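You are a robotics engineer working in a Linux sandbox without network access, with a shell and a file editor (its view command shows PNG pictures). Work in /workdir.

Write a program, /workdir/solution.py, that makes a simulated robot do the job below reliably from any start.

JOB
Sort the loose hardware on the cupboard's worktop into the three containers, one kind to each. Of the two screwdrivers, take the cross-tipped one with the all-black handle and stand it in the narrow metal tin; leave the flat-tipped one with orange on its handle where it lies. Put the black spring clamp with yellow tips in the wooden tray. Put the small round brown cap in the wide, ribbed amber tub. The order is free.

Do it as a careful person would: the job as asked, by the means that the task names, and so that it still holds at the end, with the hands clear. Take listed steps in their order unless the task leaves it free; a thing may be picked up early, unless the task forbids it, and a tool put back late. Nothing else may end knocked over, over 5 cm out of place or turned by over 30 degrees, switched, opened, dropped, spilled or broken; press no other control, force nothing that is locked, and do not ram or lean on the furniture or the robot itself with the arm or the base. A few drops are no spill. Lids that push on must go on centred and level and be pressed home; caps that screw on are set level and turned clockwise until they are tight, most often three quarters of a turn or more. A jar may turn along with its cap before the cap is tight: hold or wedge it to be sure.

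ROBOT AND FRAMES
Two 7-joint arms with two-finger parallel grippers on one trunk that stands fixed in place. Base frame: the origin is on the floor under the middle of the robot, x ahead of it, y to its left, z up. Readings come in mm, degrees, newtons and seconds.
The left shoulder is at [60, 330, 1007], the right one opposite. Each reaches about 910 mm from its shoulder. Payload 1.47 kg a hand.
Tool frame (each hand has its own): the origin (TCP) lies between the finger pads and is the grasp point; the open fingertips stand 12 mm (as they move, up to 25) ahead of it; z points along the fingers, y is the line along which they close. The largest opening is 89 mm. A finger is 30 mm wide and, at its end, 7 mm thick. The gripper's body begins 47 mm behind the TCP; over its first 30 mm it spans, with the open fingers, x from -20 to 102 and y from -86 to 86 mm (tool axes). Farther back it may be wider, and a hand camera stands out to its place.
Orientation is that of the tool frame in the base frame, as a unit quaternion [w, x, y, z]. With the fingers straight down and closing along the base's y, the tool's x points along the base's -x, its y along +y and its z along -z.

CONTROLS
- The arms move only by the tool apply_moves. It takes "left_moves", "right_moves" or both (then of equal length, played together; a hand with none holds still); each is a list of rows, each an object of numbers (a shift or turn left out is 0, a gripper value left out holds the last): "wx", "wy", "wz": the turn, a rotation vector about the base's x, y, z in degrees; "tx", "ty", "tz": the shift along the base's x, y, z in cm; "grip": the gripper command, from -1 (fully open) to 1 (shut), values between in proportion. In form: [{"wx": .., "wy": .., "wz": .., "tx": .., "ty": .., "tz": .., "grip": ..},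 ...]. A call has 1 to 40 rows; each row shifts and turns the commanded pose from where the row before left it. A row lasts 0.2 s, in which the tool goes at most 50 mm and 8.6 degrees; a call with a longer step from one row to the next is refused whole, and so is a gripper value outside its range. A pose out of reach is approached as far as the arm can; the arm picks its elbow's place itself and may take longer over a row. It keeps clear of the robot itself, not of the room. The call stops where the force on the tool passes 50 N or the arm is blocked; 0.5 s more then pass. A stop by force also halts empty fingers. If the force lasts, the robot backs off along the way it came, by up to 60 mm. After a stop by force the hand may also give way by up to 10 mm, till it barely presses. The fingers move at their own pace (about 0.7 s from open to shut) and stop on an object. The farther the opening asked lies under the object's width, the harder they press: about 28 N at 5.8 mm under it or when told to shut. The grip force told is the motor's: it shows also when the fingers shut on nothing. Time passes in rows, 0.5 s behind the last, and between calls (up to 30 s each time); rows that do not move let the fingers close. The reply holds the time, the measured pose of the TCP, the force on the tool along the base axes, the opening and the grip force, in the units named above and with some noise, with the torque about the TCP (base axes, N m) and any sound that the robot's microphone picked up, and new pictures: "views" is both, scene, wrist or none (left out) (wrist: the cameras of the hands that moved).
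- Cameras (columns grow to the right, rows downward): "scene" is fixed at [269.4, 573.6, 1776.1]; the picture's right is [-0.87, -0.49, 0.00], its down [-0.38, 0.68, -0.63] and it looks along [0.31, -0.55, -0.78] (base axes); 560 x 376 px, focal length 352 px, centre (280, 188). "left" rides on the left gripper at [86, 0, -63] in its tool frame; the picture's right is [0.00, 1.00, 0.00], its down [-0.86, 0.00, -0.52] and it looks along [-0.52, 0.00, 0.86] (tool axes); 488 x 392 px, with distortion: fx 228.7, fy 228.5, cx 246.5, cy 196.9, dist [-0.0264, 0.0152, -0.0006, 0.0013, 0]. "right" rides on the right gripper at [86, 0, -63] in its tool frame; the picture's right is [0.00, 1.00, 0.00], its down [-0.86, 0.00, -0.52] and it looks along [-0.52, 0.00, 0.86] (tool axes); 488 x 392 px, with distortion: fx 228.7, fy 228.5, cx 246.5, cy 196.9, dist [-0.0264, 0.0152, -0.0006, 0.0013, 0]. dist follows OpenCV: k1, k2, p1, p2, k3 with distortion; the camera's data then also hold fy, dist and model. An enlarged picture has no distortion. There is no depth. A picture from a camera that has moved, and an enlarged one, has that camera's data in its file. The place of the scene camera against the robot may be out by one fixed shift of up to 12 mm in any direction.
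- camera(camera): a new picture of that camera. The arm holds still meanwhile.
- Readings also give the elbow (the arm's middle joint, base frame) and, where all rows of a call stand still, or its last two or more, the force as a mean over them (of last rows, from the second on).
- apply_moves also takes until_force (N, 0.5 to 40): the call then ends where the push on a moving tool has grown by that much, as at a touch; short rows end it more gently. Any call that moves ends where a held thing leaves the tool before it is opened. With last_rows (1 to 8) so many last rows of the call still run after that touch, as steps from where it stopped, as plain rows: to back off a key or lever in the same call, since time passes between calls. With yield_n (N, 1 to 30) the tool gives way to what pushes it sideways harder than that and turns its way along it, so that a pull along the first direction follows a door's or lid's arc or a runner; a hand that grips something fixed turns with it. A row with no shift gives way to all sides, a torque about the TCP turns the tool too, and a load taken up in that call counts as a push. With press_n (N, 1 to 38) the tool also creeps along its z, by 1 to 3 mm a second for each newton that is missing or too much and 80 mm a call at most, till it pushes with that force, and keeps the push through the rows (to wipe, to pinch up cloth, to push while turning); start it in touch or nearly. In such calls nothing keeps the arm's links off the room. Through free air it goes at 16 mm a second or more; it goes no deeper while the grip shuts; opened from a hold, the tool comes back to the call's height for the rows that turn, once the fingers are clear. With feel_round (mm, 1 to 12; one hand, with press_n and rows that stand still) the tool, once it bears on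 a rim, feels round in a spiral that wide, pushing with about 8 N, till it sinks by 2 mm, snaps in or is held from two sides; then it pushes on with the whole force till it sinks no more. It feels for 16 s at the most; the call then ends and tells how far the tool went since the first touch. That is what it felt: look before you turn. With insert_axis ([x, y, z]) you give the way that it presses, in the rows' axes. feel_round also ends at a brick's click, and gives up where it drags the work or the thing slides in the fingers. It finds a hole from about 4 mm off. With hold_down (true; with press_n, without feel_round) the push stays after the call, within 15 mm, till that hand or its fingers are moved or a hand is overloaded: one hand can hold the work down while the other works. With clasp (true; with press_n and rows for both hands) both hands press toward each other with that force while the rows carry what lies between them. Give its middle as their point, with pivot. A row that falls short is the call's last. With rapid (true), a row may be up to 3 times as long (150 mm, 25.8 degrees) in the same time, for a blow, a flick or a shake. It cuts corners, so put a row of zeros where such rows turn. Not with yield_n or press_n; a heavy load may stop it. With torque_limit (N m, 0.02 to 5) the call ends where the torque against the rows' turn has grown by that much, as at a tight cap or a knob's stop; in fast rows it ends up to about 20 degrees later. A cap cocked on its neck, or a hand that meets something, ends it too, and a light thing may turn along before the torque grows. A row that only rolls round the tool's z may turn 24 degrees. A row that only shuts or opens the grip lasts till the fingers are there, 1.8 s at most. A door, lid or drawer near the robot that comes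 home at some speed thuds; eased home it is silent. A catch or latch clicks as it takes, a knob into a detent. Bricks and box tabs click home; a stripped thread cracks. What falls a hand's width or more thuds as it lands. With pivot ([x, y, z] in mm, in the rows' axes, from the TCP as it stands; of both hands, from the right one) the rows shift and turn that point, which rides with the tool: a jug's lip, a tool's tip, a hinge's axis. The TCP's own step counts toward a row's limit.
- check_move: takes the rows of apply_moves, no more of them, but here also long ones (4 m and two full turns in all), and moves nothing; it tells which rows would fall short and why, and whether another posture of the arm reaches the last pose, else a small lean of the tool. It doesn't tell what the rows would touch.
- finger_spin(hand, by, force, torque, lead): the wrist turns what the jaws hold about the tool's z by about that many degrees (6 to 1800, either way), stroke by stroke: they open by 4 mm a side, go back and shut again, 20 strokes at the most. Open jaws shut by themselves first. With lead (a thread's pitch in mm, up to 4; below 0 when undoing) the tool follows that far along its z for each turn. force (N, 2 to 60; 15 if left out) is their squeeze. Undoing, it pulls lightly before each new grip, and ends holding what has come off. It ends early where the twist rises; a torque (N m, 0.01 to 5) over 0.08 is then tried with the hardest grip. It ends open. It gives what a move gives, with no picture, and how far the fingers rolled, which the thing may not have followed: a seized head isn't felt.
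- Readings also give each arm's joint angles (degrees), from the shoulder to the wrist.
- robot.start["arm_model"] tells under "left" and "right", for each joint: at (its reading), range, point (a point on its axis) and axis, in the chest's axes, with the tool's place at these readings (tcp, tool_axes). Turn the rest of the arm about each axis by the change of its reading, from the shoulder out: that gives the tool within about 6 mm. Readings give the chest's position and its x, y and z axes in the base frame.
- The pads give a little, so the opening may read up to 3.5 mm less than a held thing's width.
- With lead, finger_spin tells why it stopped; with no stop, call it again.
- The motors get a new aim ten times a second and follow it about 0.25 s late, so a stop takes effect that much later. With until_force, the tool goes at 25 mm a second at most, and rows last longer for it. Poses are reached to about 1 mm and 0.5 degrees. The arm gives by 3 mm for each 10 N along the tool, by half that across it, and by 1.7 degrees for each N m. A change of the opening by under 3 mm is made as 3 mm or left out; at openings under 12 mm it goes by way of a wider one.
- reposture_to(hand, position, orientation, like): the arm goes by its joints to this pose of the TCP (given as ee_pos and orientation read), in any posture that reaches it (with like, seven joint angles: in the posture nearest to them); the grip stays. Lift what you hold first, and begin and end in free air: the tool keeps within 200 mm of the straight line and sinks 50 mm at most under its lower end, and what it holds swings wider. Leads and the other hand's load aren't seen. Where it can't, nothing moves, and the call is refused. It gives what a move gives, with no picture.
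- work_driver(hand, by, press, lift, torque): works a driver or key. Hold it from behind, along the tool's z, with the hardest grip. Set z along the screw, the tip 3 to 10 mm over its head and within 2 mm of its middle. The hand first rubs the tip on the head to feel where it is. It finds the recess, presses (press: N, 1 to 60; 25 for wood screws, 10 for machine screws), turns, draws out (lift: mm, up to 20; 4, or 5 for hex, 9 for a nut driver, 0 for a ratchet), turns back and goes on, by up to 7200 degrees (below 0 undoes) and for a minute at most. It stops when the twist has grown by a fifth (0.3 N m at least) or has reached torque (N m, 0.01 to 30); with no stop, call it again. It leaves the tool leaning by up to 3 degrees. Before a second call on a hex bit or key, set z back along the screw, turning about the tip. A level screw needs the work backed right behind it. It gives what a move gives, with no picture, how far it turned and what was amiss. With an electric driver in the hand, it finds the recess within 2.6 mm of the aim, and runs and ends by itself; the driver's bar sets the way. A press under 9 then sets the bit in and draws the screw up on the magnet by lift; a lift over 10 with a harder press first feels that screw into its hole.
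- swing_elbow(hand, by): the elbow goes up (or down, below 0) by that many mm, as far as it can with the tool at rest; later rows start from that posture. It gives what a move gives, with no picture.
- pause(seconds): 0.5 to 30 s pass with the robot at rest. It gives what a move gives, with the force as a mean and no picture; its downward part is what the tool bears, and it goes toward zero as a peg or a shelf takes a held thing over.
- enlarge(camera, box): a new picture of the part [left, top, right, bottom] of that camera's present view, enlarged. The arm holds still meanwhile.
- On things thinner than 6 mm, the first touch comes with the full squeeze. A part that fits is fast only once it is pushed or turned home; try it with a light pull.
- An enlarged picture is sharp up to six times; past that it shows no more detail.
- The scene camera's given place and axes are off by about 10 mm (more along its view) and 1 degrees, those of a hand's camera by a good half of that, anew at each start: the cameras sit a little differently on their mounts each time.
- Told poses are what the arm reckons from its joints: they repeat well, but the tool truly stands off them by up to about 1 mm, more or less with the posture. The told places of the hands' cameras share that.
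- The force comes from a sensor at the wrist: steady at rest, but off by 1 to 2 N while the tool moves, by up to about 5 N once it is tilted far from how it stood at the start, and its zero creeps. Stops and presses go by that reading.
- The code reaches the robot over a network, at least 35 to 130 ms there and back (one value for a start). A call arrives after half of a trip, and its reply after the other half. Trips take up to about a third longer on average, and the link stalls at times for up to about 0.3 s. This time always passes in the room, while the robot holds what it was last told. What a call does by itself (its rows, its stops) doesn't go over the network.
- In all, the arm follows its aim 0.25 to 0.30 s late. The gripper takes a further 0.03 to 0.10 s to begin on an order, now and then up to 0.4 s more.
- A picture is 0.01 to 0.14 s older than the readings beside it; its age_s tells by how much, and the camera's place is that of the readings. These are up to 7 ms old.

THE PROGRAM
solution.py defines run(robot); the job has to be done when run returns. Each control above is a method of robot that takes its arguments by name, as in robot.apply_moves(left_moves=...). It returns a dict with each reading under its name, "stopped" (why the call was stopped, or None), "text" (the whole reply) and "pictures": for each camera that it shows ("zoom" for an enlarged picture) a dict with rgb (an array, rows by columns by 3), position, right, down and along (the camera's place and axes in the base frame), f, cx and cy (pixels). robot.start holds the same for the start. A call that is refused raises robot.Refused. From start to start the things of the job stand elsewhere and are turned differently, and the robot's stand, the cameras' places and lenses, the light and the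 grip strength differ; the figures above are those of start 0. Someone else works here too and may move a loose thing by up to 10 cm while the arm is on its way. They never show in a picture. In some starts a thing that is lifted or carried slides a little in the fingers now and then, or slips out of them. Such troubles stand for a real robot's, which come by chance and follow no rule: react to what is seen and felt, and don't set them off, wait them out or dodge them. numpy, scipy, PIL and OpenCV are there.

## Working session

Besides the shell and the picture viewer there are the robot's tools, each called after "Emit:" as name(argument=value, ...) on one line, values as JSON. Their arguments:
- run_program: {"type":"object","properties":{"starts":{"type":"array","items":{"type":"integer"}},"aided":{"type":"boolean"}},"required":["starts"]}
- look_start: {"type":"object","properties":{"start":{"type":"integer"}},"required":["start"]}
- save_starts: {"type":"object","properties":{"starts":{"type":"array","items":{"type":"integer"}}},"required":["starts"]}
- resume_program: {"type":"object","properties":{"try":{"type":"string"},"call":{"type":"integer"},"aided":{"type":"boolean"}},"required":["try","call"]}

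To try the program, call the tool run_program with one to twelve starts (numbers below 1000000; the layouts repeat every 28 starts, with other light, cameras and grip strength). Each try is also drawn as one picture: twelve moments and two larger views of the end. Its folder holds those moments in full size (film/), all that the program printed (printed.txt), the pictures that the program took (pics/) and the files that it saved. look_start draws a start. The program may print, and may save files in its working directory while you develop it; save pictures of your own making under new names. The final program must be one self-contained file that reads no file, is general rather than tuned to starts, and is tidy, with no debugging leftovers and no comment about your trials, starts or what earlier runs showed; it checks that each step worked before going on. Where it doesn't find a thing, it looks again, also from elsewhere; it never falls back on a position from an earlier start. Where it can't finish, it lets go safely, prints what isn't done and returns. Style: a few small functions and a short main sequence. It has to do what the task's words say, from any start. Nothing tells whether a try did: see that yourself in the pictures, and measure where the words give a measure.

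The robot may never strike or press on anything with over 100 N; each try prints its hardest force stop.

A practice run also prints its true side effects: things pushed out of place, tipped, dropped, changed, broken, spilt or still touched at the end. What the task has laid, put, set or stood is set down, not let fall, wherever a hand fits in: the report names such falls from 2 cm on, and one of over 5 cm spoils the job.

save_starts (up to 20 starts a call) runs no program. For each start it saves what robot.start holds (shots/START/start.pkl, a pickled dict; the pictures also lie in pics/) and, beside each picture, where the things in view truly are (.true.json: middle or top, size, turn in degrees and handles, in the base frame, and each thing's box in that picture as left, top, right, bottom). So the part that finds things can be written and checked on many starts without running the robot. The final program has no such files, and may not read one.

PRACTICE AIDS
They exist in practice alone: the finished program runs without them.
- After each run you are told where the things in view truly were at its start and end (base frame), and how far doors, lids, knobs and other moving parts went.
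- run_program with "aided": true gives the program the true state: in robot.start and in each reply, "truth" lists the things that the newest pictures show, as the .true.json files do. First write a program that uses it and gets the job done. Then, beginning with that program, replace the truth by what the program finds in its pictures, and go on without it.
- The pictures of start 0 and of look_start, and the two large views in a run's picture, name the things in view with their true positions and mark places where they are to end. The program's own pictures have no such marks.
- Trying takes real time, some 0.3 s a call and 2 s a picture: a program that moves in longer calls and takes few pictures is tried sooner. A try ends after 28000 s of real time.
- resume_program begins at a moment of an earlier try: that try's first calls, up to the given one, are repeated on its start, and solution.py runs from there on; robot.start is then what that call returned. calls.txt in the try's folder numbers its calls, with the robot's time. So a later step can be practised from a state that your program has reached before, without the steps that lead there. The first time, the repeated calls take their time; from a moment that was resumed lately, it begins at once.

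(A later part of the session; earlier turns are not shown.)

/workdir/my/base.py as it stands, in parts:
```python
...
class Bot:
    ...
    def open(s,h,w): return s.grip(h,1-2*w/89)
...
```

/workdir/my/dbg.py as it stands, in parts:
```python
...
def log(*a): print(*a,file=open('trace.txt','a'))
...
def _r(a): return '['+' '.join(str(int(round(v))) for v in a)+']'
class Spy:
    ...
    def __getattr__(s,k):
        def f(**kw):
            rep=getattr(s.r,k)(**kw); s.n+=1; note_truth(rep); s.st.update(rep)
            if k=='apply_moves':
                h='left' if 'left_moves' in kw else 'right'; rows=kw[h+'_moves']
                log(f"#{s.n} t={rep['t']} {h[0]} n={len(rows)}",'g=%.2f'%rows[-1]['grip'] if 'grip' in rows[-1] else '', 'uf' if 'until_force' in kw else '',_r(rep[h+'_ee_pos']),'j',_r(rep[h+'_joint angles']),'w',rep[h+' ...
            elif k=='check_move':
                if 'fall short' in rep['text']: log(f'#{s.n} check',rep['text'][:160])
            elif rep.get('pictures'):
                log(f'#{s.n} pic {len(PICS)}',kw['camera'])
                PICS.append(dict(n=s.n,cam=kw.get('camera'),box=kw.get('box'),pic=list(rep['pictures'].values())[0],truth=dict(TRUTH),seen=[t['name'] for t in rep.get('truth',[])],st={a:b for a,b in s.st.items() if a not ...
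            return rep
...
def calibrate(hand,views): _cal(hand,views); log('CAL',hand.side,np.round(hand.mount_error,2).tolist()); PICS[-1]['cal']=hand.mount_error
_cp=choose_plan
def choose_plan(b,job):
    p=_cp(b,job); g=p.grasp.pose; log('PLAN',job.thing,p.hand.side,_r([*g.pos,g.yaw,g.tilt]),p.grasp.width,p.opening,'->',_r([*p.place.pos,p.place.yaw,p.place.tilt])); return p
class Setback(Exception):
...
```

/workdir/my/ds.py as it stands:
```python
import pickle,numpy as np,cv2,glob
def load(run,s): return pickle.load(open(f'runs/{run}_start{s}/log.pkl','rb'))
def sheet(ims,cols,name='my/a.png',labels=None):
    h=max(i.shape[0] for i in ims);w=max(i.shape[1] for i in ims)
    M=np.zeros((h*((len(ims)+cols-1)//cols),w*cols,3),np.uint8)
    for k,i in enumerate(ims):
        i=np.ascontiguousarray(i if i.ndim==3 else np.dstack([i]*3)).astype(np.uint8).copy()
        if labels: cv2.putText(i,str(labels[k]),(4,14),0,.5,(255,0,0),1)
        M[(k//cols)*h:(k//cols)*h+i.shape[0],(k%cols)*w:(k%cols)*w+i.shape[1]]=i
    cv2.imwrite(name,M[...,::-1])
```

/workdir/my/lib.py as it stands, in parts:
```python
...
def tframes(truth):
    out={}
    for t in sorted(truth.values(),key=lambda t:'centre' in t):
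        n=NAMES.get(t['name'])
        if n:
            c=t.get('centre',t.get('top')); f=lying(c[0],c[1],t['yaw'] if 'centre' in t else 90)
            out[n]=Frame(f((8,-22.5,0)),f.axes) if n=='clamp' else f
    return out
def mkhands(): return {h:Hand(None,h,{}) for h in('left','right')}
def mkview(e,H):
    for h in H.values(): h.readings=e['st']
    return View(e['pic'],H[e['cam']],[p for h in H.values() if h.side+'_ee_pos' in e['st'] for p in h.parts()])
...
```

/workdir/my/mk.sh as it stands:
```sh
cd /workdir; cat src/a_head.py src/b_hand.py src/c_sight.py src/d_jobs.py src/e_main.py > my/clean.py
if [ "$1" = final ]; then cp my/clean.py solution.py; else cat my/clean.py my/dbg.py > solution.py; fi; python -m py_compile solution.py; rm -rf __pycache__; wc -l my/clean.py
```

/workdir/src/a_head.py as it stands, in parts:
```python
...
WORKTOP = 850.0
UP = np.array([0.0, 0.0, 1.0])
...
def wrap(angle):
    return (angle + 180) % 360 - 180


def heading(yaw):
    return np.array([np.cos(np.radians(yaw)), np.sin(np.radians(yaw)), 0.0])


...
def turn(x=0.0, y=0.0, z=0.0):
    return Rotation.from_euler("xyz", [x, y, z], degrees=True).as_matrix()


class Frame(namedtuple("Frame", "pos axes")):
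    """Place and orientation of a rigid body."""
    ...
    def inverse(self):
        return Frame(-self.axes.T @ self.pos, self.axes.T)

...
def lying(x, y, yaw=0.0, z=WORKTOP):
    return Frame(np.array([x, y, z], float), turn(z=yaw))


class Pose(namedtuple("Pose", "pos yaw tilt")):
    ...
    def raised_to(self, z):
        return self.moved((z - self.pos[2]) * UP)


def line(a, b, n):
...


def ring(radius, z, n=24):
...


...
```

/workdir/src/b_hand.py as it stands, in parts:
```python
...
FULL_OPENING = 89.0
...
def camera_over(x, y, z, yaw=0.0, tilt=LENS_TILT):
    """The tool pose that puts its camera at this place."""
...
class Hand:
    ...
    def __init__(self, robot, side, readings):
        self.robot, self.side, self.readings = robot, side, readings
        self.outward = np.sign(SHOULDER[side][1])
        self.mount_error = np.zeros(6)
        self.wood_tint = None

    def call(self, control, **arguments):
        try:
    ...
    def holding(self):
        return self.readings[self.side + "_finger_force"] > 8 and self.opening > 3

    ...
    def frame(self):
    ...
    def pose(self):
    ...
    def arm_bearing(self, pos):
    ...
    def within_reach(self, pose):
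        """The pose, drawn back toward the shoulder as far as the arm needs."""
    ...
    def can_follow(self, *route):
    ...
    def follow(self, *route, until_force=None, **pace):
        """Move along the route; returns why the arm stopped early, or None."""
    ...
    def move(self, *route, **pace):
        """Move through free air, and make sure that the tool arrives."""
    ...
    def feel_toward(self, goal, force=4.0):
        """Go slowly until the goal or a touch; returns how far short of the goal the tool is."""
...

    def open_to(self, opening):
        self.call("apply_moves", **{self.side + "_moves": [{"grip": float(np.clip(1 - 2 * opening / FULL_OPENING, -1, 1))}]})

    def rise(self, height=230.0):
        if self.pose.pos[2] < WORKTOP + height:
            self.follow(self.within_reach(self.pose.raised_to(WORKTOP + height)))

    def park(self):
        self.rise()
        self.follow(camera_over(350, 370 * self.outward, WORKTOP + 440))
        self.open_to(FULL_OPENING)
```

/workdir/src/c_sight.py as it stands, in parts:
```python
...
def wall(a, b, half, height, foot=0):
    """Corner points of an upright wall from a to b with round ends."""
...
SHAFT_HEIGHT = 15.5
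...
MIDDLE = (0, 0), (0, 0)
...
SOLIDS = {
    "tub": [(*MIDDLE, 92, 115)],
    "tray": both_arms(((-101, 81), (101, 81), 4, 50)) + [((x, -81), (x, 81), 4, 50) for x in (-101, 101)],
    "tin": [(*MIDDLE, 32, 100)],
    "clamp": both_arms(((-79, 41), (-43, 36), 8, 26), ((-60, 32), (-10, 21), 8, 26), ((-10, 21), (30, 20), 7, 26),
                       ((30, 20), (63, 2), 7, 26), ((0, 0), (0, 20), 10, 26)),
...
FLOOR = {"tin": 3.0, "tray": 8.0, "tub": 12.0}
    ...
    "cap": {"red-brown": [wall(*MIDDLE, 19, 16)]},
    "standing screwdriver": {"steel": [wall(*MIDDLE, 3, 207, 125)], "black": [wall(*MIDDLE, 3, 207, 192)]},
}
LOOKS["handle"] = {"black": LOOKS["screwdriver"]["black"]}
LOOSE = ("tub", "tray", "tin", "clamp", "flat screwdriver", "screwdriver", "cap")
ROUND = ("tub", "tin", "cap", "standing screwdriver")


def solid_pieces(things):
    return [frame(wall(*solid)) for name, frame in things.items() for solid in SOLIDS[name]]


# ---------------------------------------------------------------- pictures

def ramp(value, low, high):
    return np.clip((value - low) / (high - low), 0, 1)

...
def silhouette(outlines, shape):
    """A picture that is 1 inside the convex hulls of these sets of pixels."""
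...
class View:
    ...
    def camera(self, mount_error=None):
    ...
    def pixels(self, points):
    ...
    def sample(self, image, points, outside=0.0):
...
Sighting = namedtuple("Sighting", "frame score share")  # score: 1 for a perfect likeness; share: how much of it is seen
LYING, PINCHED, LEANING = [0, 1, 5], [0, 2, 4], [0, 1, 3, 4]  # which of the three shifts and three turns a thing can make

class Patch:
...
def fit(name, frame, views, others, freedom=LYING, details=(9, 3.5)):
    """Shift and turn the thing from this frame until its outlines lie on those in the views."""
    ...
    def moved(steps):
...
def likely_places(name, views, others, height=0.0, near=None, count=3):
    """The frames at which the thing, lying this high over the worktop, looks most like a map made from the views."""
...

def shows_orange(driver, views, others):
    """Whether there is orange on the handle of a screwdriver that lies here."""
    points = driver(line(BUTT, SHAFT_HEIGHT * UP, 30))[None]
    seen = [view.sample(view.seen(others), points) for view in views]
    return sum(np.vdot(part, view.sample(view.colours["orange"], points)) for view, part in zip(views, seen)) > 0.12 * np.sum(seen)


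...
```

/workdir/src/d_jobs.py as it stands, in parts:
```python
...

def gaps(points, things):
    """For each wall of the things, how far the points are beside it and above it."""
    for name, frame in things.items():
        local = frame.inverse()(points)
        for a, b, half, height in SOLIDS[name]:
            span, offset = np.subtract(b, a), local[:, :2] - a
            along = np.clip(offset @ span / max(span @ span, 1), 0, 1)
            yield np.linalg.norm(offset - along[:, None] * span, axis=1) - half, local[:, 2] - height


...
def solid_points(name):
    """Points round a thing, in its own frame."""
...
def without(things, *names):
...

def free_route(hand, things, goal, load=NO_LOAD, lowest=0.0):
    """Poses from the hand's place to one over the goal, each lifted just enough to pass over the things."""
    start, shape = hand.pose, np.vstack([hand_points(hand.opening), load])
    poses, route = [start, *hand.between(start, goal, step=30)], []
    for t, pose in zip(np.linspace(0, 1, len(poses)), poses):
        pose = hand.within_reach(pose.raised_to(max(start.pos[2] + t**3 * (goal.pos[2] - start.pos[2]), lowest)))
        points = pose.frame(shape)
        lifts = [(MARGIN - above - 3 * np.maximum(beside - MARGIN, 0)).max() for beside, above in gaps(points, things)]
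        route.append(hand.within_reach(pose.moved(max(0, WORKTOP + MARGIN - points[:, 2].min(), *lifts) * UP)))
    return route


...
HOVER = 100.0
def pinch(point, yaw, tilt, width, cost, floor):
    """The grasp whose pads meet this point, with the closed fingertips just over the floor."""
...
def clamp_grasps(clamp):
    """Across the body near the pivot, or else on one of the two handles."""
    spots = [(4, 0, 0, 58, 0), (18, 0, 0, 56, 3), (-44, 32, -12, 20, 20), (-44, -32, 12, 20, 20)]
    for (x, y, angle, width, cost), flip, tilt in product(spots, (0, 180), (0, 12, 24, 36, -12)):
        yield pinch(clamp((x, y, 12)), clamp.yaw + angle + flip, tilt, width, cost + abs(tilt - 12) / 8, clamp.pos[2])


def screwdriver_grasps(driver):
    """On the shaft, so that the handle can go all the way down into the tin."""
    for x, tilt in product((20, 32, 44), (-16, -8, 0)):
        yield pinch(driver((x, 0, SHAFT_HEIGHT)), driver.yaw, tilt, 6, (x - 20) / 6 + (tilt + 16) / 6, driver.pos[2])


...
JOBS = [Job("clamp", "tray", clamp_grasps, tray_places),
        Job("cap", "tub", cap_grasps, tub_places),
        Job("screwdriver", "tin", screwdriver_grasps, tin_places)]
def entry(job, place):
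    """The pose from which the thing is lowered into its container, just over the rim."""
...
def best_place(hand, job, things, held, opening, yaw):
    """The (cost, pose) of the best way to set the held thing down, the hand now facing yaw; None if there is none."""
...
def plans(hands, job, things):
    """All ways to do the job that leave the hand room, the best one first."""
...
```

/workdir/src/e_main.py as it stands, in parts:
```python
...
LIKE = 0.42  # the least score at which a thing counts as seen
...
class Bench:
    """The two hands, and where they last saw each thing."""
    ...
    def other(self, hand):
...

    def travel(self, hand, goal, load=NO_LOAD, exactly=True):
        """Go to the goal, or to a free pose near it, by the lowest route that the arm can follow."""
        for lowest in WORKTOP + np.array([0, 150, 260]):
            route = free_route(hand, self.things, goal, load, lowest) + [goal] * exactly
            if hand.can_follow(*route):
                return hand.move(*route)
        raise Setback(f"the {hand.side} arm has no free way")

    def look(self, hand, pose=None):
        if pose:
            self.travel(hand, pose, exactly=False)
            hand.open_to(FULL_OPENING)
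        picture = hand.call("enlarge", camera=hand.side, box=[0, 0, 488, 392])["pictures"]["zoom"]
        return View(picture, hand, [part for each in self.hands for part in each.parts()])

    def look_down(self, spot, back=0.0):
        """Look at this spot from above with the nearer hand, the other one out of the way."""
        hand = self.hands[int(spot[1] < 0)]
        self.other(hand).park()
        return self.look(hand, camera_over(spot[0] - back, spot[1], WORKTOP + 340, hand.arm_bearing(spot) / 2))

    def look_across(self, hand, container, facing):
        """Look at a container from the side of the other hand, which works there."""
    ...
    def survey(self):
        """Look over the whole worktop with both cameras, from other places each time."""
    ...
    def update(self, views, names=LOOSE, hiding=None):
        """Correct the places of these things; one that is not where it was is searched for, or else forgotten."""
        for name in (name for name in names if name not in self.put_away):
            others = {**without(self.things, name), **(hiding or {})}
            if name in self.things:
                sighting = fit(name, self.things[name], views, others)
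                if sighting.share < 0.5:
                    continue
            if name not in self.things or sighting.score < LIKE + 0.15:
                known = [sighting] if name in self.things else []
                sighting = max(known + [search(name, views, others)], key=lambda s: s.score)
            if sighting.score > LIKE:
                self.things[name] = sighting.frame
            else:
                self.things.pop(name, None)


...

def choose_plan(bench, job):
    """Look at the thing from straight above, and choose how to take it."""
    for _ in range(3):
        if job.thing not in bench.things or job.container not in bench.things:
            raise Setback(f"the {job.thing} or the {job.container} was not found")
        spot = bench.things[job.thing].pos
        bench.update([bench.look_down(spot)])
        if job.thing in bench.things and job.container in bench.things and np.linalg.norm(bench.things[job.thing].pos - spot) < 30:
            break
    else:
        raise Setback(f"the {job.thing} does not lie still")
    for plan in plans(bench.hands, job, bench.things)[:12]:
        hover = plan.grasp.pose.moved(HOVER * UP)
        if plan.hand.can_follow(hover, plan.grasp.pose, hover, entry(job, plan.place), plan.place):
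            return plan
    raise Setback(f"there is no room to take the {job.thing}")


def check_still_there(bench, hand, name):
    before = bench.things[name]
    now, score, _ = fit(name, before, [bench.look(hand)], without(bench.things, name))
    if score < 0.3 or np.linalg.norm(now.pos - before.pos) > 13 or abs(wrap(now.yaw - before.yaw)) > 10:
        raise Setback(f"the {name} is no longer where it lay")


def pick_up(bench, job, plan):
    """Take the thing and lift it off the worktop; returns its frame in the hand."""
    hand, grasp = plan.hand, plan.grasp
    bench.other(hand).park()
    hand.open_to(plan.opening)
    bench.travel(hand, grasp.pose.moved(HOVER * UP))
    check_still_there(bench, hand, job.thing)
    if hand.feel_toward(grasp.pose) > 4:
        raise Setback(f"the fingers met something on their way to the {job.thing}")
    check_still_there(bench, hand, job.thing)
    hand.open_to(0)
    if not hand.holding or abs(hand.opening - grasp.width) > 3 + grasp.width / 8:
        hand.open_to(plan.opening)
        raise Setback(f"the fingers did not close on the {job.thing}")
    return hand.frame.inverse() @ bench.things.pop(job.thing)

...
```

```bash
cd /workdir && python - <<'E'
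import re
def sub(path, old, new, count=1):
    s=open(path).read(); assert old in s,(path,old[:60]); open(path,'w').write(s.replace(old,new,count))
def cut(path,start,end):
    s=open(path).read(); i=s.index(start); j=s.index(end,i); open(path,'w').write(s[:i]+s[j:]); return s[i:j]
B,C,D,M='src/b_hand.py','src/c_sight.py','src/d_jobs.py','src/e_main.py'
# hand
sub(B,"""        self.wood_tint = None
""","""        self.wood_tint = None
        self.squeezing = False
""")
sub(B,"""self.readings[self.side + "_finger_force"] > 8 and self.opening > 3""","""self.squeezing and self.opening > 3""")
s=open(B).read(); i=s.index("    def open_to(")
open(B,'w').write(s[:i]+'''    def open_to(self, opening):
        if self.squeezing or abs(opening - self.opening) > 2:
            self.squeezing = opening == 0
            self.call("apply_moves", **{self.side + "_moves": [{"grip": float(max(1 - 2 * opening / FULL_OPENING, -1))}]})

    def rise(self, height=250.0):
        if self.pose.pos[2] < WORKTOP + height - 20:
            self.follow(self.within_reach(self.pose.raised_to(WORKTOP + height)))

    def park(self):
        """Go up and aside, and raise the elbow, which tends to wander outward."""
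        aside = camera_over(350, 370 * self.outward, WORKTOP + 440)
        if np.linalg.norm(self.pose.pos - aside.pos) > 10:
            self.rise()
            self.follow(aside)
            with suppress(Setback):
                self.call("swing_elbow", hand=self.side, by=200)
''')
# things
geo=cut(D,"def gaps(","def free_route(")
sub(C,"""    "standing screwdriver": {"steel": [wall(*MIDDLE, 3, 207, 125)], "black": [wall(*MIDDLE, 3, 207, 192)]},
""","")
sub(C,'''ROUND = ("tub", "tin", "cap", "standing screwdriver")''','''ROUND = ("tub", "tin", "cap")''')
sub(C,"def solid_pieces(things):",geo+"def solid_pieces(things):")
sub(C,"""

# ---------------------------------------------------------------- pictures
""",'''

def resting(name, frame, others):
    """How a tool comes to rest at this place, with an end up on whatever lies under it."""
    top = max(height for *_, height in SOLIDS[name])
    belly = np.vstack([line((*a, top - height), (*b, top - height), 30) for a, b, _, height in SOLIDS[name]])
    centre = np.average(belly, axis=0, weights=np.repeat([half for _, _, half, _ in SOLIDS[name]], 30))
    options = []
    for pitch in range(-32, 33, 2):
        axes = turn(0, pitch, frame.yaw)
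        points = Frame(frame.pos, axes)(belly)
        depths = np.concatenate([WORKTOP - points[:, 2]] + [-above[beside < -1] for beside, above in gaps(points, others)])
        options.append(Frame(frame.pos + depths.max() * UP, axes))
    return min(options, key=lambda option: option(centre)[2])


# ---------------------------------------------------------------- pictures
''')
sub(C,"""LYING, PINCHED, LEANING = [0, 1, 5], [0, 2, 4], [0, 1, 3, 4]  #""","""LYING, PINCHED = [0, 1, 5], [0, 2, 4]  #""")
s=open(C).read(); i=s.index("def shows_orange(")
open(C,'w').write(s[:i]+'''def locate(name, frame, views, others):
    """Fit the thing near this frame: lying flat or, if that looks more like it, propped up on other things."""
    flat = propped = fit(name, lying(*frame.pos[:2], frame.yaw), views, others)
    for _ in range(2 if name in ("clamp", "screwdriver") else 0):
        rest = resting(name, propped.frame, others)
        if rest.pos[2] > WORKTOP + 2:
            propped = fit(name, rest, views, others)
    return max(flat, propped, key=lambda sighting: sighting.score)


def amount(colour, points, views, others):
    """How much of this colour the views show at these points, from 0 to 1."""
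    seen = [view.sample(view.seen(others), points[None]) for view in views]
    return sum(np.vdot(part, view.sample(view.colours[colour], points[None])) for view, part in zip(views, seen)) / (np.sum(seen) + 1e-3)


def is_black_screwdriver(sighting, views, others):
    """Tell it from the one with orange on its handle, and from dark edges: its shaft has wood on both sides."""
    handle, *flanks = (sighting.frame(line((a, y, SHAFT_HEIGHT), (b, y, SHAFT_HEIGHT), 30)) for a, b, y in ((-106, 0, 0), (12, 50, 8), (12, 50, -8)))
    wood = min(amount("wood", flank, views, others) + amount("brown", flank, views, others) for flank in flanks)
    return amount("orange", handle, views, others) < 0.12 and (wood > 0.5 or sighting.score > 0.7)


def search(name, views, others):
    """The best sighting of the thing anywhere in these views."""
    found = [locate(name, frame, views, others) for frame in likely_places(name, views, others)]
    found = [s for s in found if s.share > 0.5 and (name != "screwdriver" or is_black_screwdriver(s, views, others))]
    return max(found, key=lambda s: s.score, default=Sighting(None, 0.0, 0.0))


def floor_hidden(tin, view):
    """How much of the tin's bright floor is hidden by something dark, in a view from above."""
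    floor = tin(np.vstack([ring(radius, FLOOR["tin"]) for radius in (6, 12, 17, 22)]))[None]
    in_sight = view.sample(silhouette([view.pixels(tin(ring(28, 100)))], view.light.shape), floor)
    return np.vdot(in_sight, view.sample(view.light, floor) < -0.8) / (in_sight.sum() + 1)
''')
sub(D,'''    for x, tilt in product((20, 32, 44), (-16, -8, 0)):
        yield pinch(driver((x, 0, SHAFT_HEIGHT)), driver.yaw, tilt, 6, (x - 20) / 6 + (tilt + 16) / 6, driver.pos[2])
''','''    pitch = np.degrees(np.arcsin(driver.axes[2, 0]))
    for x, tilt in product((20, 32, 44, 56, 68), (-16, -8, 0)):
        point = driver((x, 0, SHAFT_HEIGHT))
        yield pinch(point, driver.yaw, tilt + pitch, 6, (x - 20) / 6 + (tilt + 16) / 6, point[2] - SHAFT_HEIGHT)
''')
sub(D,'''        yield pinch(clamp((x, y, 12)), clamp.yaw + angle + flip, tilt, width, cost + abs(tilt - 12) / 8, clamp.pos[2])
''','''        point = clamp((x, y, 12))
        yield pinch(point, clamp.yaw + angle + flip, tilt, width, cost + abs(tilt - 12) / 8, point[2] - 12)
''')
E
cat > my/t11.py <<'E'
exec(open('my/lib.py').read())
for s in (6,7,18,19):
    L=load('009',s); H=mkhands(); out=[]
    for i,e in enumerate(L[:70]):
        if 'cal' in e: H[e['cam']].mount_error=e['cal']
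        v=mkview(e,H); T=tframes(e['truth'])
        if i>=8 and np.linalg.norm((v.camera().pos-T['tin'].pos)[:2])<100:
            t=fit('tin',T['tin'],[v],{}); out.append(f"{i}:{floor_hidden(t.frame,v):.2f}/{t.score:.2f}")
    print(s,*out)
L=load('009',19); H=mkhands(); V=[]
for i,e in enumerate(L[:38]):
    if 'cal' in e: H[e['cam']].mount_error=e['cal']
    if i>=30: V.append(mkview(e,H))
T=tframes(L[37]['truth']); print(L[37]['truth']['screwdriver'])
o=without(T,'screwdriver','cap'); o['clamp']=o['clamp']._replace(pos=o['clamp'].pos+8*UP)
for vs in (V,V[2:3],V[2:4],V[4:5]):
    t0=time.time(); r=search('screwdriver',vs,o); print(r.score,r.share,r.frame and (r.frame((-4,0,15.5)),Rotation.from_matrix(r.frame.axes).as_euler('xyz',degrees=True)),time.time()-t0)
E
python my/t11.py
```

```text
6 19:0.30/0.61 34:0.02/0.78 39:0.59/0.00 41:0.95/0.94
7 34:0.45/0.74 35:0.14/0.72 41:0.31/0.63 43:0.21/0.77 44:0.27/0.78 58:0.00/0.76 63:0.82/0.00 65:0.14/0.00 67:0.98/0.95
18 34:0.00/0.74 39:0.73/0.00 41:0.94/0.00 43:0.73/0.00 45:0.93/0.91 52:0.99/0.90 53:0.83/0.82 55:0.93/0.92 60:0.98/0.90 62:0.79/0.83 63:0.87/0.94 65:0.93/0.92
19 19:0.90/0.41 25:0.00/0.73 39:0.00/0.73 44:0.00/0.73 47:0.00/0.73 50:0.00/0.73 53:0.00/0.72 56:0.00/0.73
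{'name': 'cross screwdriver', 'centre': [471.0, 134.0, 887.0], 'size': [204.0, 34.0, 31.0], 'yaw': 47.0, 'tilt': 20, 'foot_top_z': [840.0, 935.0], 'handles': [[435.0, 94.0, 870.0]]}
0.71417665 0.86654574 (array([473.5, 136.1, 885.8]), array([ -0.1, -14. ,  47.7])) 1.1024842262268066
0.67626995 0.86546755 (array([473.6, 135.5, 885.7]), array([ -0. , -14. ,  47.5])) 0.42330241203308105
0.67262584 0.8684066 (array([473.6, 135. , 885.8]), array([  0.1, -14. ,  47.3])) 0.5677955150604248
0.8193089 0.8198499 (array([461.8, 146.7, 865.5]), array([ 0. ,  0. , 58.9])) 0.39830660820007324
```

```bash
cd /workdir && python - <<'E'
def sub(path, old, new, count=1):
    s=open(path).read(); assert old in s,(path,old[:60]); open(path,'w').write(s.replace(old,new,count))
M='src/e_main.py'
sub(M,'''    def look_down(self, spot, back=0.0):
        """Look at this spot from above with the nearer hand, the other one out of the way."""
        hand = self.hands[int(spot[1] < 0)]
        self.other(hand).park()
        return self.look(hand, camera_over(spot[0] - back, spot[1], WORKTOP + 340, hand.arm_bearing(spot) / 2))
''','''    def look_down(self, spot, ahead=0.0):
        """Look at this spot from above with the nearer hand, the other one out of the way."""
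        hand = self.hands[int(spot[1] < 0)]
        self.other(hand).park()
        return self.look(hand, camera_over(spot[0] + ahead, spot[1], WORKTOP + 340, hand.arm_bearing(spot) / 2))
''')
sub(M,'''    def travel(self, hand, goal''','''    def knows(self, job):
        return job.thing in self.things and job.container in self.things

    def travel(self, hand, goal''')
sub(M,"sighting = fit(name, self.things[name], views, others)","sighting = locate(name, self.things[name], views, others)")
s=open(M).read(); i=s.index("def choose_plan(")
open(M,'w').write(s[:i]+'''def choose_plan(bench, job):
    """Look at the thing from close above, and choose how to take it."""
    spot = np.full(3, np.inf)
    for _ in range(3):
        if bench.knows(job) and np.linalg.norm(bench.things[job.thing].pos - spot) > 30:
            spot = bench.things[job.thing].pos
            bench.update([bench.look_down(spot, ahead) for ahead in (90, 0)])
    if not bench.knows(job):
        raise Setback(f"the {job.thing} or the {job.container} was not found")
    for plan in plans(bench.hands, job, bench.things)[:12]:
        hover = plan.grasp.pose.moved(HOVER * UP)
        if plan.hand.can_follow(hover, plan.grasp.pose, hover, entry(job, plan.place), plan.place):
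            return plan
    del bench.things[job.thing]
    raise Setback(f"there is no room to take the {job.thing}")


def check_still_there(bench, hand, name):
    before = bench.things[name]
    now, score, _ = fit(name, before, [bench.look(hand)], without(bench.things, name))
    if score < 0.25 or np.linalg.norm(now.pos - before.pos) > 13 or abs(wrap(now.yaw - before.yaw)) > 10:
        raise Setback(f"the {name} is no longer where it lay")


def pick_up(bench, job, plan):
    """Close the fingers on the thing; returns its frame in the hand."""
    hand, grasp = plan.hand, plan.grasp
    bench.other(hand).park()
    hand.open_to(plan.opening)
    bench.travel(hand, grasp.pose.moved(HOVER * UP))
    check_still_there(bench, hand, job.thing)
    if hand.feel_toward(grasp.pose) > 8:
        raise Setback(f"the fingers met something on their way to the {job.thing}")
    check_still_there(bench, hand, job.thing)
    hand.open_to(0)
    if not hand.holding or abs(hand.opening - grasp.width) > 3 + grasp.width / 8:
        hand.open_to(plan.opening)
        raise Setback(f"the fingers did not close on the {job.thing}")
    return hand.frame.inverse() @ bench.things.pop(job.thing)


def check_held(bench, job, hand, held, side_view=None):
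    """Make sure that the hand still has the thing; returns its frame in the hand, where it may have slid."""
    if job.thing == "clamp":
        sighting = fit("clamp", hand.frame @ held, [bench.look(hand)], {}, PINCHED)
    elif job.thing == "screwdriver" and side_view:
        sighting = fit("handle", hand.frame @ held, [side_view], {"tin": bench.things["tin"]}, PINCHED)
    else:
        sighting = UNSEEN
    if not hand.holding:
        raise Setback(f"the {job.thing} slipped out of the fingers")
    return hand.frame.inverse() @ sighting.frame if sighting.score > LIKE else held


def line_up(bench, job, hand, held):
    """Bring the thing over its container, looking at both until they are in line; returns the pose for setting it down."""
    for looks in range(5):
        option = job.container in bench.things and best_place(hand, job, bench.things, held, hand.opening, hand.pose.yaw)
        if not option:
            raise Setback(f"the {job.container} is not in reach")
        place = option[1]
        lined_up = looks and np.linalg.norm((entry(job, place).frame @ held).pos - hand.frame(held.pos)) < 10
        bench.travel(hand, entry(job, place), held(solid_points(job.thing)))
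        if lined_up:
            return place
        side_view = bench.look_across(bench.other(hand), job.container, place.yaw if job.container == "tin" else hand.arm_bearing(place.pos))
        held = check_held(bench, job, hand, held, side_view)
        bench.update([bench.look(hand), side_view], [job.container], {job.thing: hand.frame @ held})
    raise Setback(f"the {job.thing} does not line up with the {job.container}")


def set_down(bench, job, hand, place):
    """Lower the thing until it rests in the container, let go and draw the hand out."""
    above = entry(job, place)
    down = (place.pos - above.pos) / np.linalg.norm(place.pos - above.pos)
    if hand.feel_toward(place.moved(15 * down), force=3) > 15 + 16 or not hand.holding:
        hand.follow(above, step=10)
        raise Setback(f"the {job.thing} did not come to rest in the {job.container}")
    hand.open_to(hand.opening + 8)
    if job.container == "tin":
        bench.things["standing screwdriver"] = bench.things["tin"]
        hand.open_to(80)
        hand.follow(hand.pose.moved(-85 * heading(hand.pose.yaw)), step=10)
    else:
        hand.feel_toward(above, force=6)
    hand.rise()


def check_put_away(bench, job):
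    """Look into the container, and note the thing as put away if it is there."""
    name, container = job.thing, bench.things[job.container]
    views = [bench.look_down(container.pos)]
    if name == "screwdriver":
        bench.things.pop("standing screwdriver", None)
        tin = fit("tin", container, views, {})
        name, inside = "standing screwdriver", [tin] if floor_hidden(tin.frame, views[0]) > 0.6 else []
    else:
        inside = [fit(name, frame, views, {}) for frame in likely_places(name, views, {}, FLOOR[job.container], container.pos)]
    for frame, score, _ in sorted(inside, key=lambda sighting: sighting.score):
        if score > LIKE and np.linalg.norm((frame.pos - container.pos)[:2]) < 65:
            bench.things[name] = frame
            bench.put_away.add(job.thing)


def put_back(bench, job, plan, held):
    """Lay a thing that cannot be put away down where it lay."""
    hand, spot = plan.hand, plan.grasp.pose
    with suppress(Setback):
        bench.travel(hand, spot.moved(40 * UP), held(solid_points(job.thing)))
    hand.feel_toward(hand.pose.raised_to(spot.pos[2] - 2))
    hand.open_to(plan.opening)


def do_job(bench, job):
    """One go at moving the thing into its container."""
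    plan = choose_plan(bench, job)
    hand, held = plan.hand, pick_up(bench, job, plan)
    try:
        hand.move(hand.pose.moved(30 * UP), step=15)
        held = check_held(bench, job, hand, held)
        set_down(bench, job, hand, line_up(bench, job, hand, held))
    except Setback:
        if hand.holding:
            put_back(bench, job, plan, held)
        raise
    check_put_away(bench, job)


def run(robot):
    bench, troubles = Bench(robot), {}
    for job in [job for _ in range(2) for job in JOBS for _ in range(4)]:
        try:
            if job.thing not in bench.put_away and job.thing not in bench.things and job.container in bench.things:
                check_put_away(bench, job)
            if job.thing not in bench.put_away:
                if not bench.knows(job):
                    bench.survey()
                do_job(bench, job)
        except Setback as setback:
            troubles[job.thing] = setback
            for hand in bench.hands:
                hand.rise()
    for hand in bench.hands:
        hand.park()
    for job in JOBS:
        if job.thing not in bench.put_away:
            print(f"Not done: the {job.thing} is not in the {job.container} ({troubles.get(job.thing, 'it is not to be seen there')}).")
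''')
C='src/c_sight.py'
sub(C,"LYING, PINCHED =","UNSEEN = Sighting(None, 0.0, 0.0)\nLYING, PINCHED =")
sub(C,"default=Sighting(None, 0.0, 0.0))","default=UNSEEN)")
G='my/dbg.py'
sub(G,"'w',rep[h+'_width'],","'el',_r(rep[h+'_elbow']),'w',rep[h+'_width'],rep[h+'_finger_force'],")
sub(G,"            elif k=='check_move':","            elif k=='swing_elbow': h=kw['hand']; log(f'#{s.n} swing',h[0],_r(rep[h+'_joint angles']),_r(rep[h+'_elbow']),rep['stopped'] or '')\n            elif k=='check_move':")
sub(G,"_cp=choose_plan","_fh=floor_hidden\ndef floor_hidden(*a): r=_fh(*a); log(f'FLOOR {r:.2f}'); return r\n_cp=choose_plan")
E
sh my/mk.sh
```

```text
973 my/clean.py
```

Emit:
run_program(starts=[19,7,18,6], aided=true)

```text
start 19: the program ran to its end; ended at 209 s after 143 calls; force stops 0; side effects: none; picture: runs/010_start19/film.png
truly, at the start (base frame, mm): cross screwdriver middle [425.0, 70.0, 865.0], turned 77.0 degrees; swab tin top [590.0, -30.0, 853.0], turned 90.0 degrees; spring clamp middle [535.0, 404.0, 863.0], turned 81.0 degrees; wooden tray top [610.0, 150.0, 858.0], turned 88.0 degrees; lid middle [470.0, -180.0, 858.0], turned 90.0 degrees; wax tub top [728.0, -253.0, 862.0], turned -70.0 degrees; swab tin middle [590.0, -30.0, 900.0], turned 90.0 degrees; wooden tray middle [610.0, 150.0, 875.0], turned 90.0 degrees
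truly, at the end (base frame, mm): cross screwdriver middle [589.0, -29.0, 955.0], turned 149.0 degrees; swab tin top [590.0, -30.0, 853.0], turned 90.0 degrees; spring clamp middle [590.0, 153.0, 871.0], turned 90.0 degrees; wooden tray top [610.0, 150.0, 858.0], turned 88.0 degrees; lid middle [753.0, -250.0, 870.0], turned 96.0 degrees; wax tub top [729.0, -253.0, 862.0], turned -70.0 degrees; teaspoon middle [500.0, -500.0, 857.0], turned 170.0 degrees
truly, parts that move: right glue cupboard door turns from 0 (shut) to 108 (open) degrees: 0 at the start, 0 to 0 on the way, 0 at the end

start 7: the program ran to its end; ended at 230 s after 167 calls; force stops 0; side effects: none; picture: runs/010_start7/film.png
truly, at the start (base frame, mm): cross screwdriver middle [396.0, -206.0, 865.0], turned 96.0 degrees; swab tin top [590.0, -152.0, 853.0], turned 90.0 degrees; spring clamp middle [532.0, 208.0, 863.0], turned 4.0 degrees; wooden tray top [610.0, 28.0, 858.0], turned 88.0 degrees; lid middle [470.0, -302.0, 858.0], turned 90.0 degrees; wax tub top [630.0, -312.0, 862.0], turned 90.0 degrees; wooden tray middle [610.0, 28.0, 875.0], turned 90.0 degrees; swab tin middle [590.0, -152.0, 900.0], turned 90.0 degrees; amber glue tub middle [630.0, -312.0, 907.0], turned 90.0 degrees
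truly, at the end (base frame, mm): cross screwdriver middle [582.0, -153.0, 955.0], turned -160.0 degrees; swab tin top [590.0, -152.0, 853.0], turned 90.0 degrees; spring clamp middle [632.0, 26.0, 871.0], turned -89.0 degrees; wooden tray top [610.0, 28.0, 858.0], turned 88.0 degrees; lid middle [654.0, -309.0, 870.0], turned 47.0 degrees; wax tub top [632.0, -312.0, 862.0], turned 90.0 degrees; teaspoon middle [500.0, -550.0, 857.0], turned 170.0 degrees; amber glue tub middle [632.0, -312.0, 907.0], turned 90.0 degrees
truly, parts that move: left glue cupboard door turns from 0 (shut) to 108 (open) degrees: 0 at the start, 0 to 0 on the way, 0 at the end; right glue cupboard door turns from 0 (shut) to 108 (open) degrees: 0 at the start, 0 to 0 on the way, 0 at the end
sb: the fingers met something on their way to the cl

start 18: the program ran to its end; ended at 184 s after 126 calls; force stops 0; side effects: none; picture: runs/010_start18/film.png
truly, at the start (base frame, mm): cross screwdriver middle [467.0, -149.0, 865.0], turned 95.0 degrees; swab tin top [590.0, -142.0, 853.0], turned 90.0 degrees; spring clamp middle [575.0, 233.0, 863.0], turned -167.0 degrees; wooden tray top [610.0, 38.0, 858.0], turned 88.0 degrees; lid middle [470.0, -292.0, 858.0], turned 90.0 degrees; wooden tray middle [610.0, 38.0, 875.0], turned 90.0 degrees; swab tin middle [590.0, -142.0, 900.0], turned 90.0 degrees; amber glue tub middle [630.0, -302.0, 907.0], turned 90.0 degrees
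truly, at the end (base frame, mm): cross screwdriver middle [451.0, -143.0, 866.0], turned 94.0 degrees; swab tin top [590.0, -142.0, 853.0], turned 90.0 degrees; spring clamp middle [590.0, 38.0, 871.0], turned 91.0 degrees; wooden tray top [610.0, 38.0, 858.0], turned 88.0 degrees; lid middle [652.0, -299.0, 870.0], turned 51.0 degrees; wax tub top [630.0, -302.0, 862.0], turned 90.0 degrees; teaspoon middle [500.0, -550.0, 857.0], turned 170.0 degrees; amber glue tub middle [630.0, -302.0, 907.0], turned 90.0 degrees
truly, parts that move: right glue cupboard door turns from 0 (shut) to 108 (open) degrees: 0 at the start, 0 to 0 on the way, 0 at the end
sb: the right hand did not arrive (stopped in row 1 ..slip

start 6: the program ran to its end; ended at 178 s after 124 calls; force stops 0; side effects: none; picture: runs/010_start6/film.png
truly, at the start (base frame, mm): cross screwdriver middle [450.0, -180.0, 865.0], turned 95.0 degrees; swab tin top [654.0, -50.0, 853.0], turned 90.0 degrees; spring clamp middle [494.0, 262.0, 863.0], turned 148.0 degrees; wooden tray top [674.0, 130.0, 858.0], turned 88.0 degrees; lid middle [534.0, -200.0, 858.0], turned 90.0 degrees; swab tin middle [654.0, -50.0, 900.0], turned 90.0 degrees
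truly, at the end (base frame, mm): cross screwdriver middle [453.0, -174.0, 865.0], turned 93.0 degrees; swab tin top [654.0, -50.0, 853.0], turned 90.0 degrees; spring clamp middle [639.0, 137.0, 871.0], turned 90.0 degrees; wooden tray top [674.0, 130.0, 858.0], turned 88.0 degrees; lid middle [751.0, -271.0, 870.0], turned 95.0 degrees; wax tub top [726.0, -274.0, 862.0], turned 36.0 degrees; teaspoon middle [500.0, -550.0, 857.0], turned 170.0 degrees
truly, parts that move: left glue cupboard door turns from 0 (shut) to 108 (open) degrees: 0 at the start, 0 to 0 on the way, 0 at the end; right glue cupboard door turns from 0 (shut) to 108 (open) degrees: 0 at the start, 0 to 0 on the way, 0 at the end
sb: the screwdriver slipped out of the fingers
```

```bash
cd /workdir && for s in 18 6; do tail -12 runs/010_start$s/trace.txt | cut -c1-170; done; grep -h FLOOR runs/010_start{19,7}/trace.txt; python - <<'E'
import sys;sys.path.insert(0,'my')
from ds import *
sheet([load('010',s)[-1]['pic']['rgb'][60:330,110:380].repeat(1,0) for s in (18,6,19,7)],4)
E
```

```text
#116 t=171.0 r n=1 g=1.00  [466 -118 882] j [31 9 3 120 -17 60 -51] el [143 -277 1288] w 5.9 26.9 F [-0.1, 0.3, 1.8] 
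#117 t=172.0 r n=2   [465 -119 912] j [30 7 3 118 -16 64 -53] el [133 -283 1292] w 6.3 0.1 F [0.2, -0.4, 0.5] 
#119 t=172.6 r n=17   [466 -119 911] j [31 7 3 118 -16 64 -53] el [134 -283 1292] w 0.0 22.9 F [0.0, -0.2, 0.5] row 1 (right hand): the held thing left the tool; the comm
SETBACK the right hand did not arrive (stopped in row 1 (right hand): the held thing left the tool; the commanded pose is now the measured one)
#120 t=174.4 r n=5   [465 -119 1101] j [30 2 5 92 -14 94 -60] el [113 -294 1298] w 0.0 23.0 F [-0.4, -0.3, 0.7] 
#122 t=177.8 r n=14   [548 -146 1090] j [17 -14 5 123 -8 41 17] el [42 -331 1304] w 0.0 22.6 F [-0.1, -1.4, -0.3] 
#123 t=179.4 r n=1 g=-1.00  [548 -146 1091] j [17 -14 5 123 -8 41 17] el [42 -331 1304] w 88.8 0.1 F [0.3, -1.2, -0.3] 
#124 pic 28 right
  fit tin 0.85/1.0 [590 -140 850 0] d [1 0 0 0 0 0] err[2 0 0] by check_put_away
FLOOR 0.65
#125 t=182.5 r n=8   [310 -369 1191] j [11 -65 -9 135 -11 79 4] el [-179 -383 1176] w 88.8 0.1 F [0.0, -1.4, -0.1] 
#126 swing r [1 -64 -6 136 -4 78 -3] [-181 -339 1181] 
  fit screwdriver 0.58/1.0 [450 -174 850 95] d [1 0 0 0 0 0] err[6 -1 0] by check_still_there
#116 t=168.0 r n=1 g=1.00  [449 -151 880] j [25 4 7 127 -18 58 -52] el [124 -294 1295] w 6.1 20.1 F [0.1, 0.1, 0.1] 
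#117 t=169.0 r n=2   [449 -151 909] j [24 2 7 125 -16 62 -54] el [112 -299 1298] w 0.0 17.2 F [0.0, 0.0, -0.3] 
SETBACK the screwdriver slipped out of the fingers
#118 t=169.6 r n=5   [450 -151 911] j [24 1 7 124 -16 62 -54] el [111 -300 1299] w 0.0 17.2 F [0.0, 0.3, -0.3] row 1 (right hand): the held thing left the tool; the comma
#120 t=172.8 r n=13   [614 -58 1092] j [26 5 2 102 -12 43 22] el [129 -294 1294] w 0.0 17.1 F [0.5, 0.3, -0.1] 
#121 t=174.2 r n=1 g=-1.00  [614 -58 1092] j [26 5 2 102 -12 43 22] el [129 -294 1294] w 88.9 0.1 F [0.1, 0.3, 0.1] 
#122 pic 28 right
  fit tin 0.91/1.0 [653 -50 850 0] d [-1 -1 0 0 0 0] err[0 1 0] by check_put_away
FLOOR 0.81
#123 t=176.9 r n=10   [308 -370 1191] j [16 -66 -11 135 -14 80 7] el [-176 -408 1171] w 88.9 0.1 F [0.2, 0.0, -0.2] 
#124 swing r [6 -65 -8 135 -8 79 0] [-180 -363 1179] 
FLOOR 0.93
FLOOR 0.93
```

View /workdir/my/a.png

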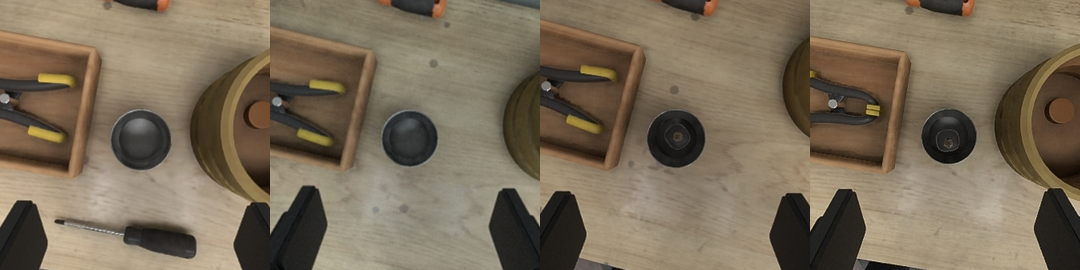

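```bash
cd /workdir && cat > my/t12.py <<'E'
exec(open('my/lib.py').read())
def shaft_above(tin, views, mode):
    tips=np.array([(x,y,205) for x,y in product(range(-33,34,3),repeat=2)],float)
    points=tin(line((0,0,40),tips,30)[15:])
    vals=[];ws=[]
    for view in views:
        img=view.colours['steel'] if mode=='steel' else -view.light
        ridge=cv2.morphologyEx(img,cv2.MORPH_TOPHAT,np.ones((17,17)))
        ws.append(view.sample(view.seen({'tin':tin}),points)>.5); vals.append(view.sample(ridge,points))
    vals=np.vstack(vals);ws=np.vstack(ws)
    thr=.12 if mode=='steel' else .25
    sc=((vals>thr)&ws).sum(0)/(ws.sum(0)+3)
    k=sc.argmax(); return sc[k],tips[k,:2],np.median(vals[ws[:,k],k]),ws[:,k].sum()
for s,pairs in ((6,[33,40]),(7,[57,66,76]),(18,[33,44,54]),(19,[24])):
    L=load('009',s); H=mkhands()
    for i,e in enumerate(L[:78]):
        if 'cal' in e: H[e['cam']].mount_error=e['cal']
        if i in pairs:
            V=[mkview(L[k],H) for k in(i,i+1)]; T=tframes(e['truth'])
            print(s,i,'in ' if e['truth']['screwdriver']['centre'][2]>900 or L[i+1]['truth']['screwdriver']['centre'][2]>900 else 'out',*['| %.2f %s %.2f n%d'%shaft_above(T['tin'],vs,m) for m in('steel','light') for vs in (V[:1],V)])
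E
python my/t12.py
```

```text
6 33 out | 0.22 [-6. 15.] 0.02 n6 | 0.18 [-6. 15.] 0.01 n8 | 0.18 [33. 30.] 0.03 n8 | 0.17 [33. 30.] 0.01 n15
6 40 in  | 0.77 [-3. -6.] 0.22 n10 | 0.85 [-3.  0.] 0.21 n17 | 0.77 [-3. -6.] 0.51 n10 | 0.85 [-3.  0.] 0.50 n17
7 57 out | 0.00 [-33. -33.] 0.01 n9 | 0.09 [  9. -30.] 0.02 n20 | 0.09 [33. 33.] 0.04 n8 | 0.11 [33. 33.] 0.04 n15
7 66 in  | 0.20 [  0. -33.] 0.06 n7 | 0.39 [ 0. -3.] 0.09 n15 | 0.75 [3. 6.] 0.48 n9 | 0.83 [0. 0.] 0.42 n15
7 76 in  | 0.20 [  0. -33.] 0.07 n7 | 0.33 [0. 0.] 0.08 n15 | 0.73 [ -3. -27.] 0.36 n8 | 0.83 [0. 0.] 0.39 n15
18 33 out | 0.08 [-33.  27.] 0.07 n9 | 0.11 [33. 33.] 0.01 n15 | 0.08 [-33.  30.] 0.01 n9 | 0.20 [-33.  30.] 0.02 n17
18 44 in  | 0.11 [  0. -33.] 0.01 n6 | 0.29 [0. 0.] 0.06 n14 | 0.70 [ -3. -33.] 0.37 n7 | 0.82 [3. 3.] 0.39 n14
18 54 in  | 0.27 [-30.  33.] 0.06 n8 | 0.29 [0. 0.] 0.06 n14 | 0.73 [0. 3.] 0.36 n8 | 0.82 [0. 0.] 0.39 n14
19 24 out | 0.09 [33. 33.] 0.01 n8 | 0.17 [33. 33.] 0.01 n15 | 0.09 [33. 33.] 0.06 n8 | 0.17 [33. 33.] 0.06 n15
```

```bash
cd /workdir && python - <<'E'
def sub(path, old, new, count=1):
    s=open(path).read(); assert old in s,(path,old[:60]); open(path,'w').write(s.replace(old,new,count))
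B,C,D,M='src/b_hand.py','src/c_sight.py','src/d_jobs.py','src/e_main.py'
s=open(C).read(); i=s.index("def floor_hidden(")
open(C,'w').write(s[:i]+'''def shaft_stands_in(tin, views):
    """Whether slanting views show a thin dark line that rises out of the tin, at any lean that the tin allows."""
    tips = np.array([(x, y, 205.0) for x, y in product(range(-33, 34, 3), repeat=2)])
    shafts = tin(line(40 * UP, tips, 30)[15:])
    seen = np.vstack([view.sample(view.seen({"tin": tin}), shafts) > 0.5 for view in views])
    dark = np.vstack([view.sample(cv2.morphologyEx(view.light, cv2.MORPH_BLACKHAT, np.ones((17, 17))), shafts) > 0.22 for view in views])
    return ((seen & dark).sum(axis=0) / (seen.sum(axis=0) + 3)).max() > 0.5
''')
s=open(M).read(); i=s.index("def check_put_away("); j=s.index("def put_back(")
open(M,'w').write(s[:i]+'''def check_put_away(bench, job):
    """Look at the container, and note the thing as put away if it is in there."""
    name, container = job.thing, bench.things[job.container]
    if name == "screwdriver":
        views = [bench.look_down(container.pos, ahead) for ahead in (-130, -90)]
        name, inside = "standing screwdriver", [container] if shaft_stands_in(container, views) else []
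        bench.things.pop(name, None)
    else:
        views = [bench.look_down(container.pos)]
        found = [fit(name, frame, views, {}) for frame in likely_places(name, views, {}, FLOOR[job.container], container.pos)]
        inside = [frame for frame, score, _ in found if score > LIKE and np.linalg.norm((frame.pos - container.pos)[:2]) < 65]
    if inside:
        bench.things[name] = inside[0]
        bench.put_away.add(job.thing)


'''+s[j:])
sub(M,'''        if pose:
            self.travel''','''        if pose:
            hand.rise()
            self.travel''')
sub(M,'''            troubles[job.thing] = setback
            for hand in bench.hands:
                hand.rise()
''','''            troubles[job.thing] = setback
''')
sub(B,'''    def rise(self, height=250.0):
        if self.pose.pos[2] < WORKTOP + height - 20:
            self.follow(self.within_reach(self.pose.raised_to(WORKTOP + height)))
''','''    def rise(self, height=250.0):
        """Go straight up, clear of everything; a thing that has just slipped out may stop the first go."""
        for _ in range(2):
            if self.pose.pos[2] < WORKTOP + height - 25:
                self.follow(self.within_reach(self.pose.raised_to(WORKTOP + height)))
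''')
sub('my/dbg.py',"_fh=floor_hidden\ndef floor_hidden(*a): r=_fh(*a); log(f'FLOOR {r:.2f}'); return r\n","")
sub('my/mk.sh','then cp my/clean.py solution.py; else cat my/clean.py my/dbg.py > solution.py; fi',r'''then cp my/clean.py solution.py; else cat my/clean.py my/dbg.py | sed 's/^    return ((seen & dark).sum(axis=0) \/ (seen.sum(axis=0) + 3)).max() > 0.5/    r=((seen \& dark).sum(axis=0) \/ (seen.sum(axis=0) + 3)).max(); log("SHAFT %.2f"%r); return r > 0.5/' > solution.py; fi''')
E
sh my/mk.sh; grep -n SHAFT\ % solution.py
cat > my/st.py <<'E'
import sys,glob,re,collections
# per-run statistics from the traces
for d in sorted(glob.glob(f'runs/{sys.argv[1]}_start*'),key=lambda p:int(p.split('start')[1])):
    T=open(d+'/trace.txt').read().splitlines(); o=collections.defaultdict(list); el=9999; F=0
    for l in T:
        m=re.match(r'  fit (.*) ([\d.]+)/([\d.]+) .* by (\w+)',l)
        if m and m[4] in('check_still_there','check_held','check_put_away'): o[m[4][6:9]+':'+m[1][:3]].append(m[2][1:])
        if l.startswith('SHAFT'): o['shaft'].append(l[7:])
        m=re.search(r'el \[\S+ \S+ (\S+)\]',l)
        if m: el=min(el,int(m[1]))
        m=re.search(r'F \[(.*?)\]',l)
        if m: F=max(F,sum(float(v)**2 for v in m[1].split(','))**.5)
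    print(d.split('start')[1],*[k+' '+','.join(v) for k,v in o.items()],'el',el,'F%.0f'%F,sep=' ')
E
```

```text
976 my/clean.py
611:    r=((seen & dark).sum(axis=0) / (seen.sum(axis=0) + 3)).max(); log("SHAFT %.2f"%r); return r > 0.5
```

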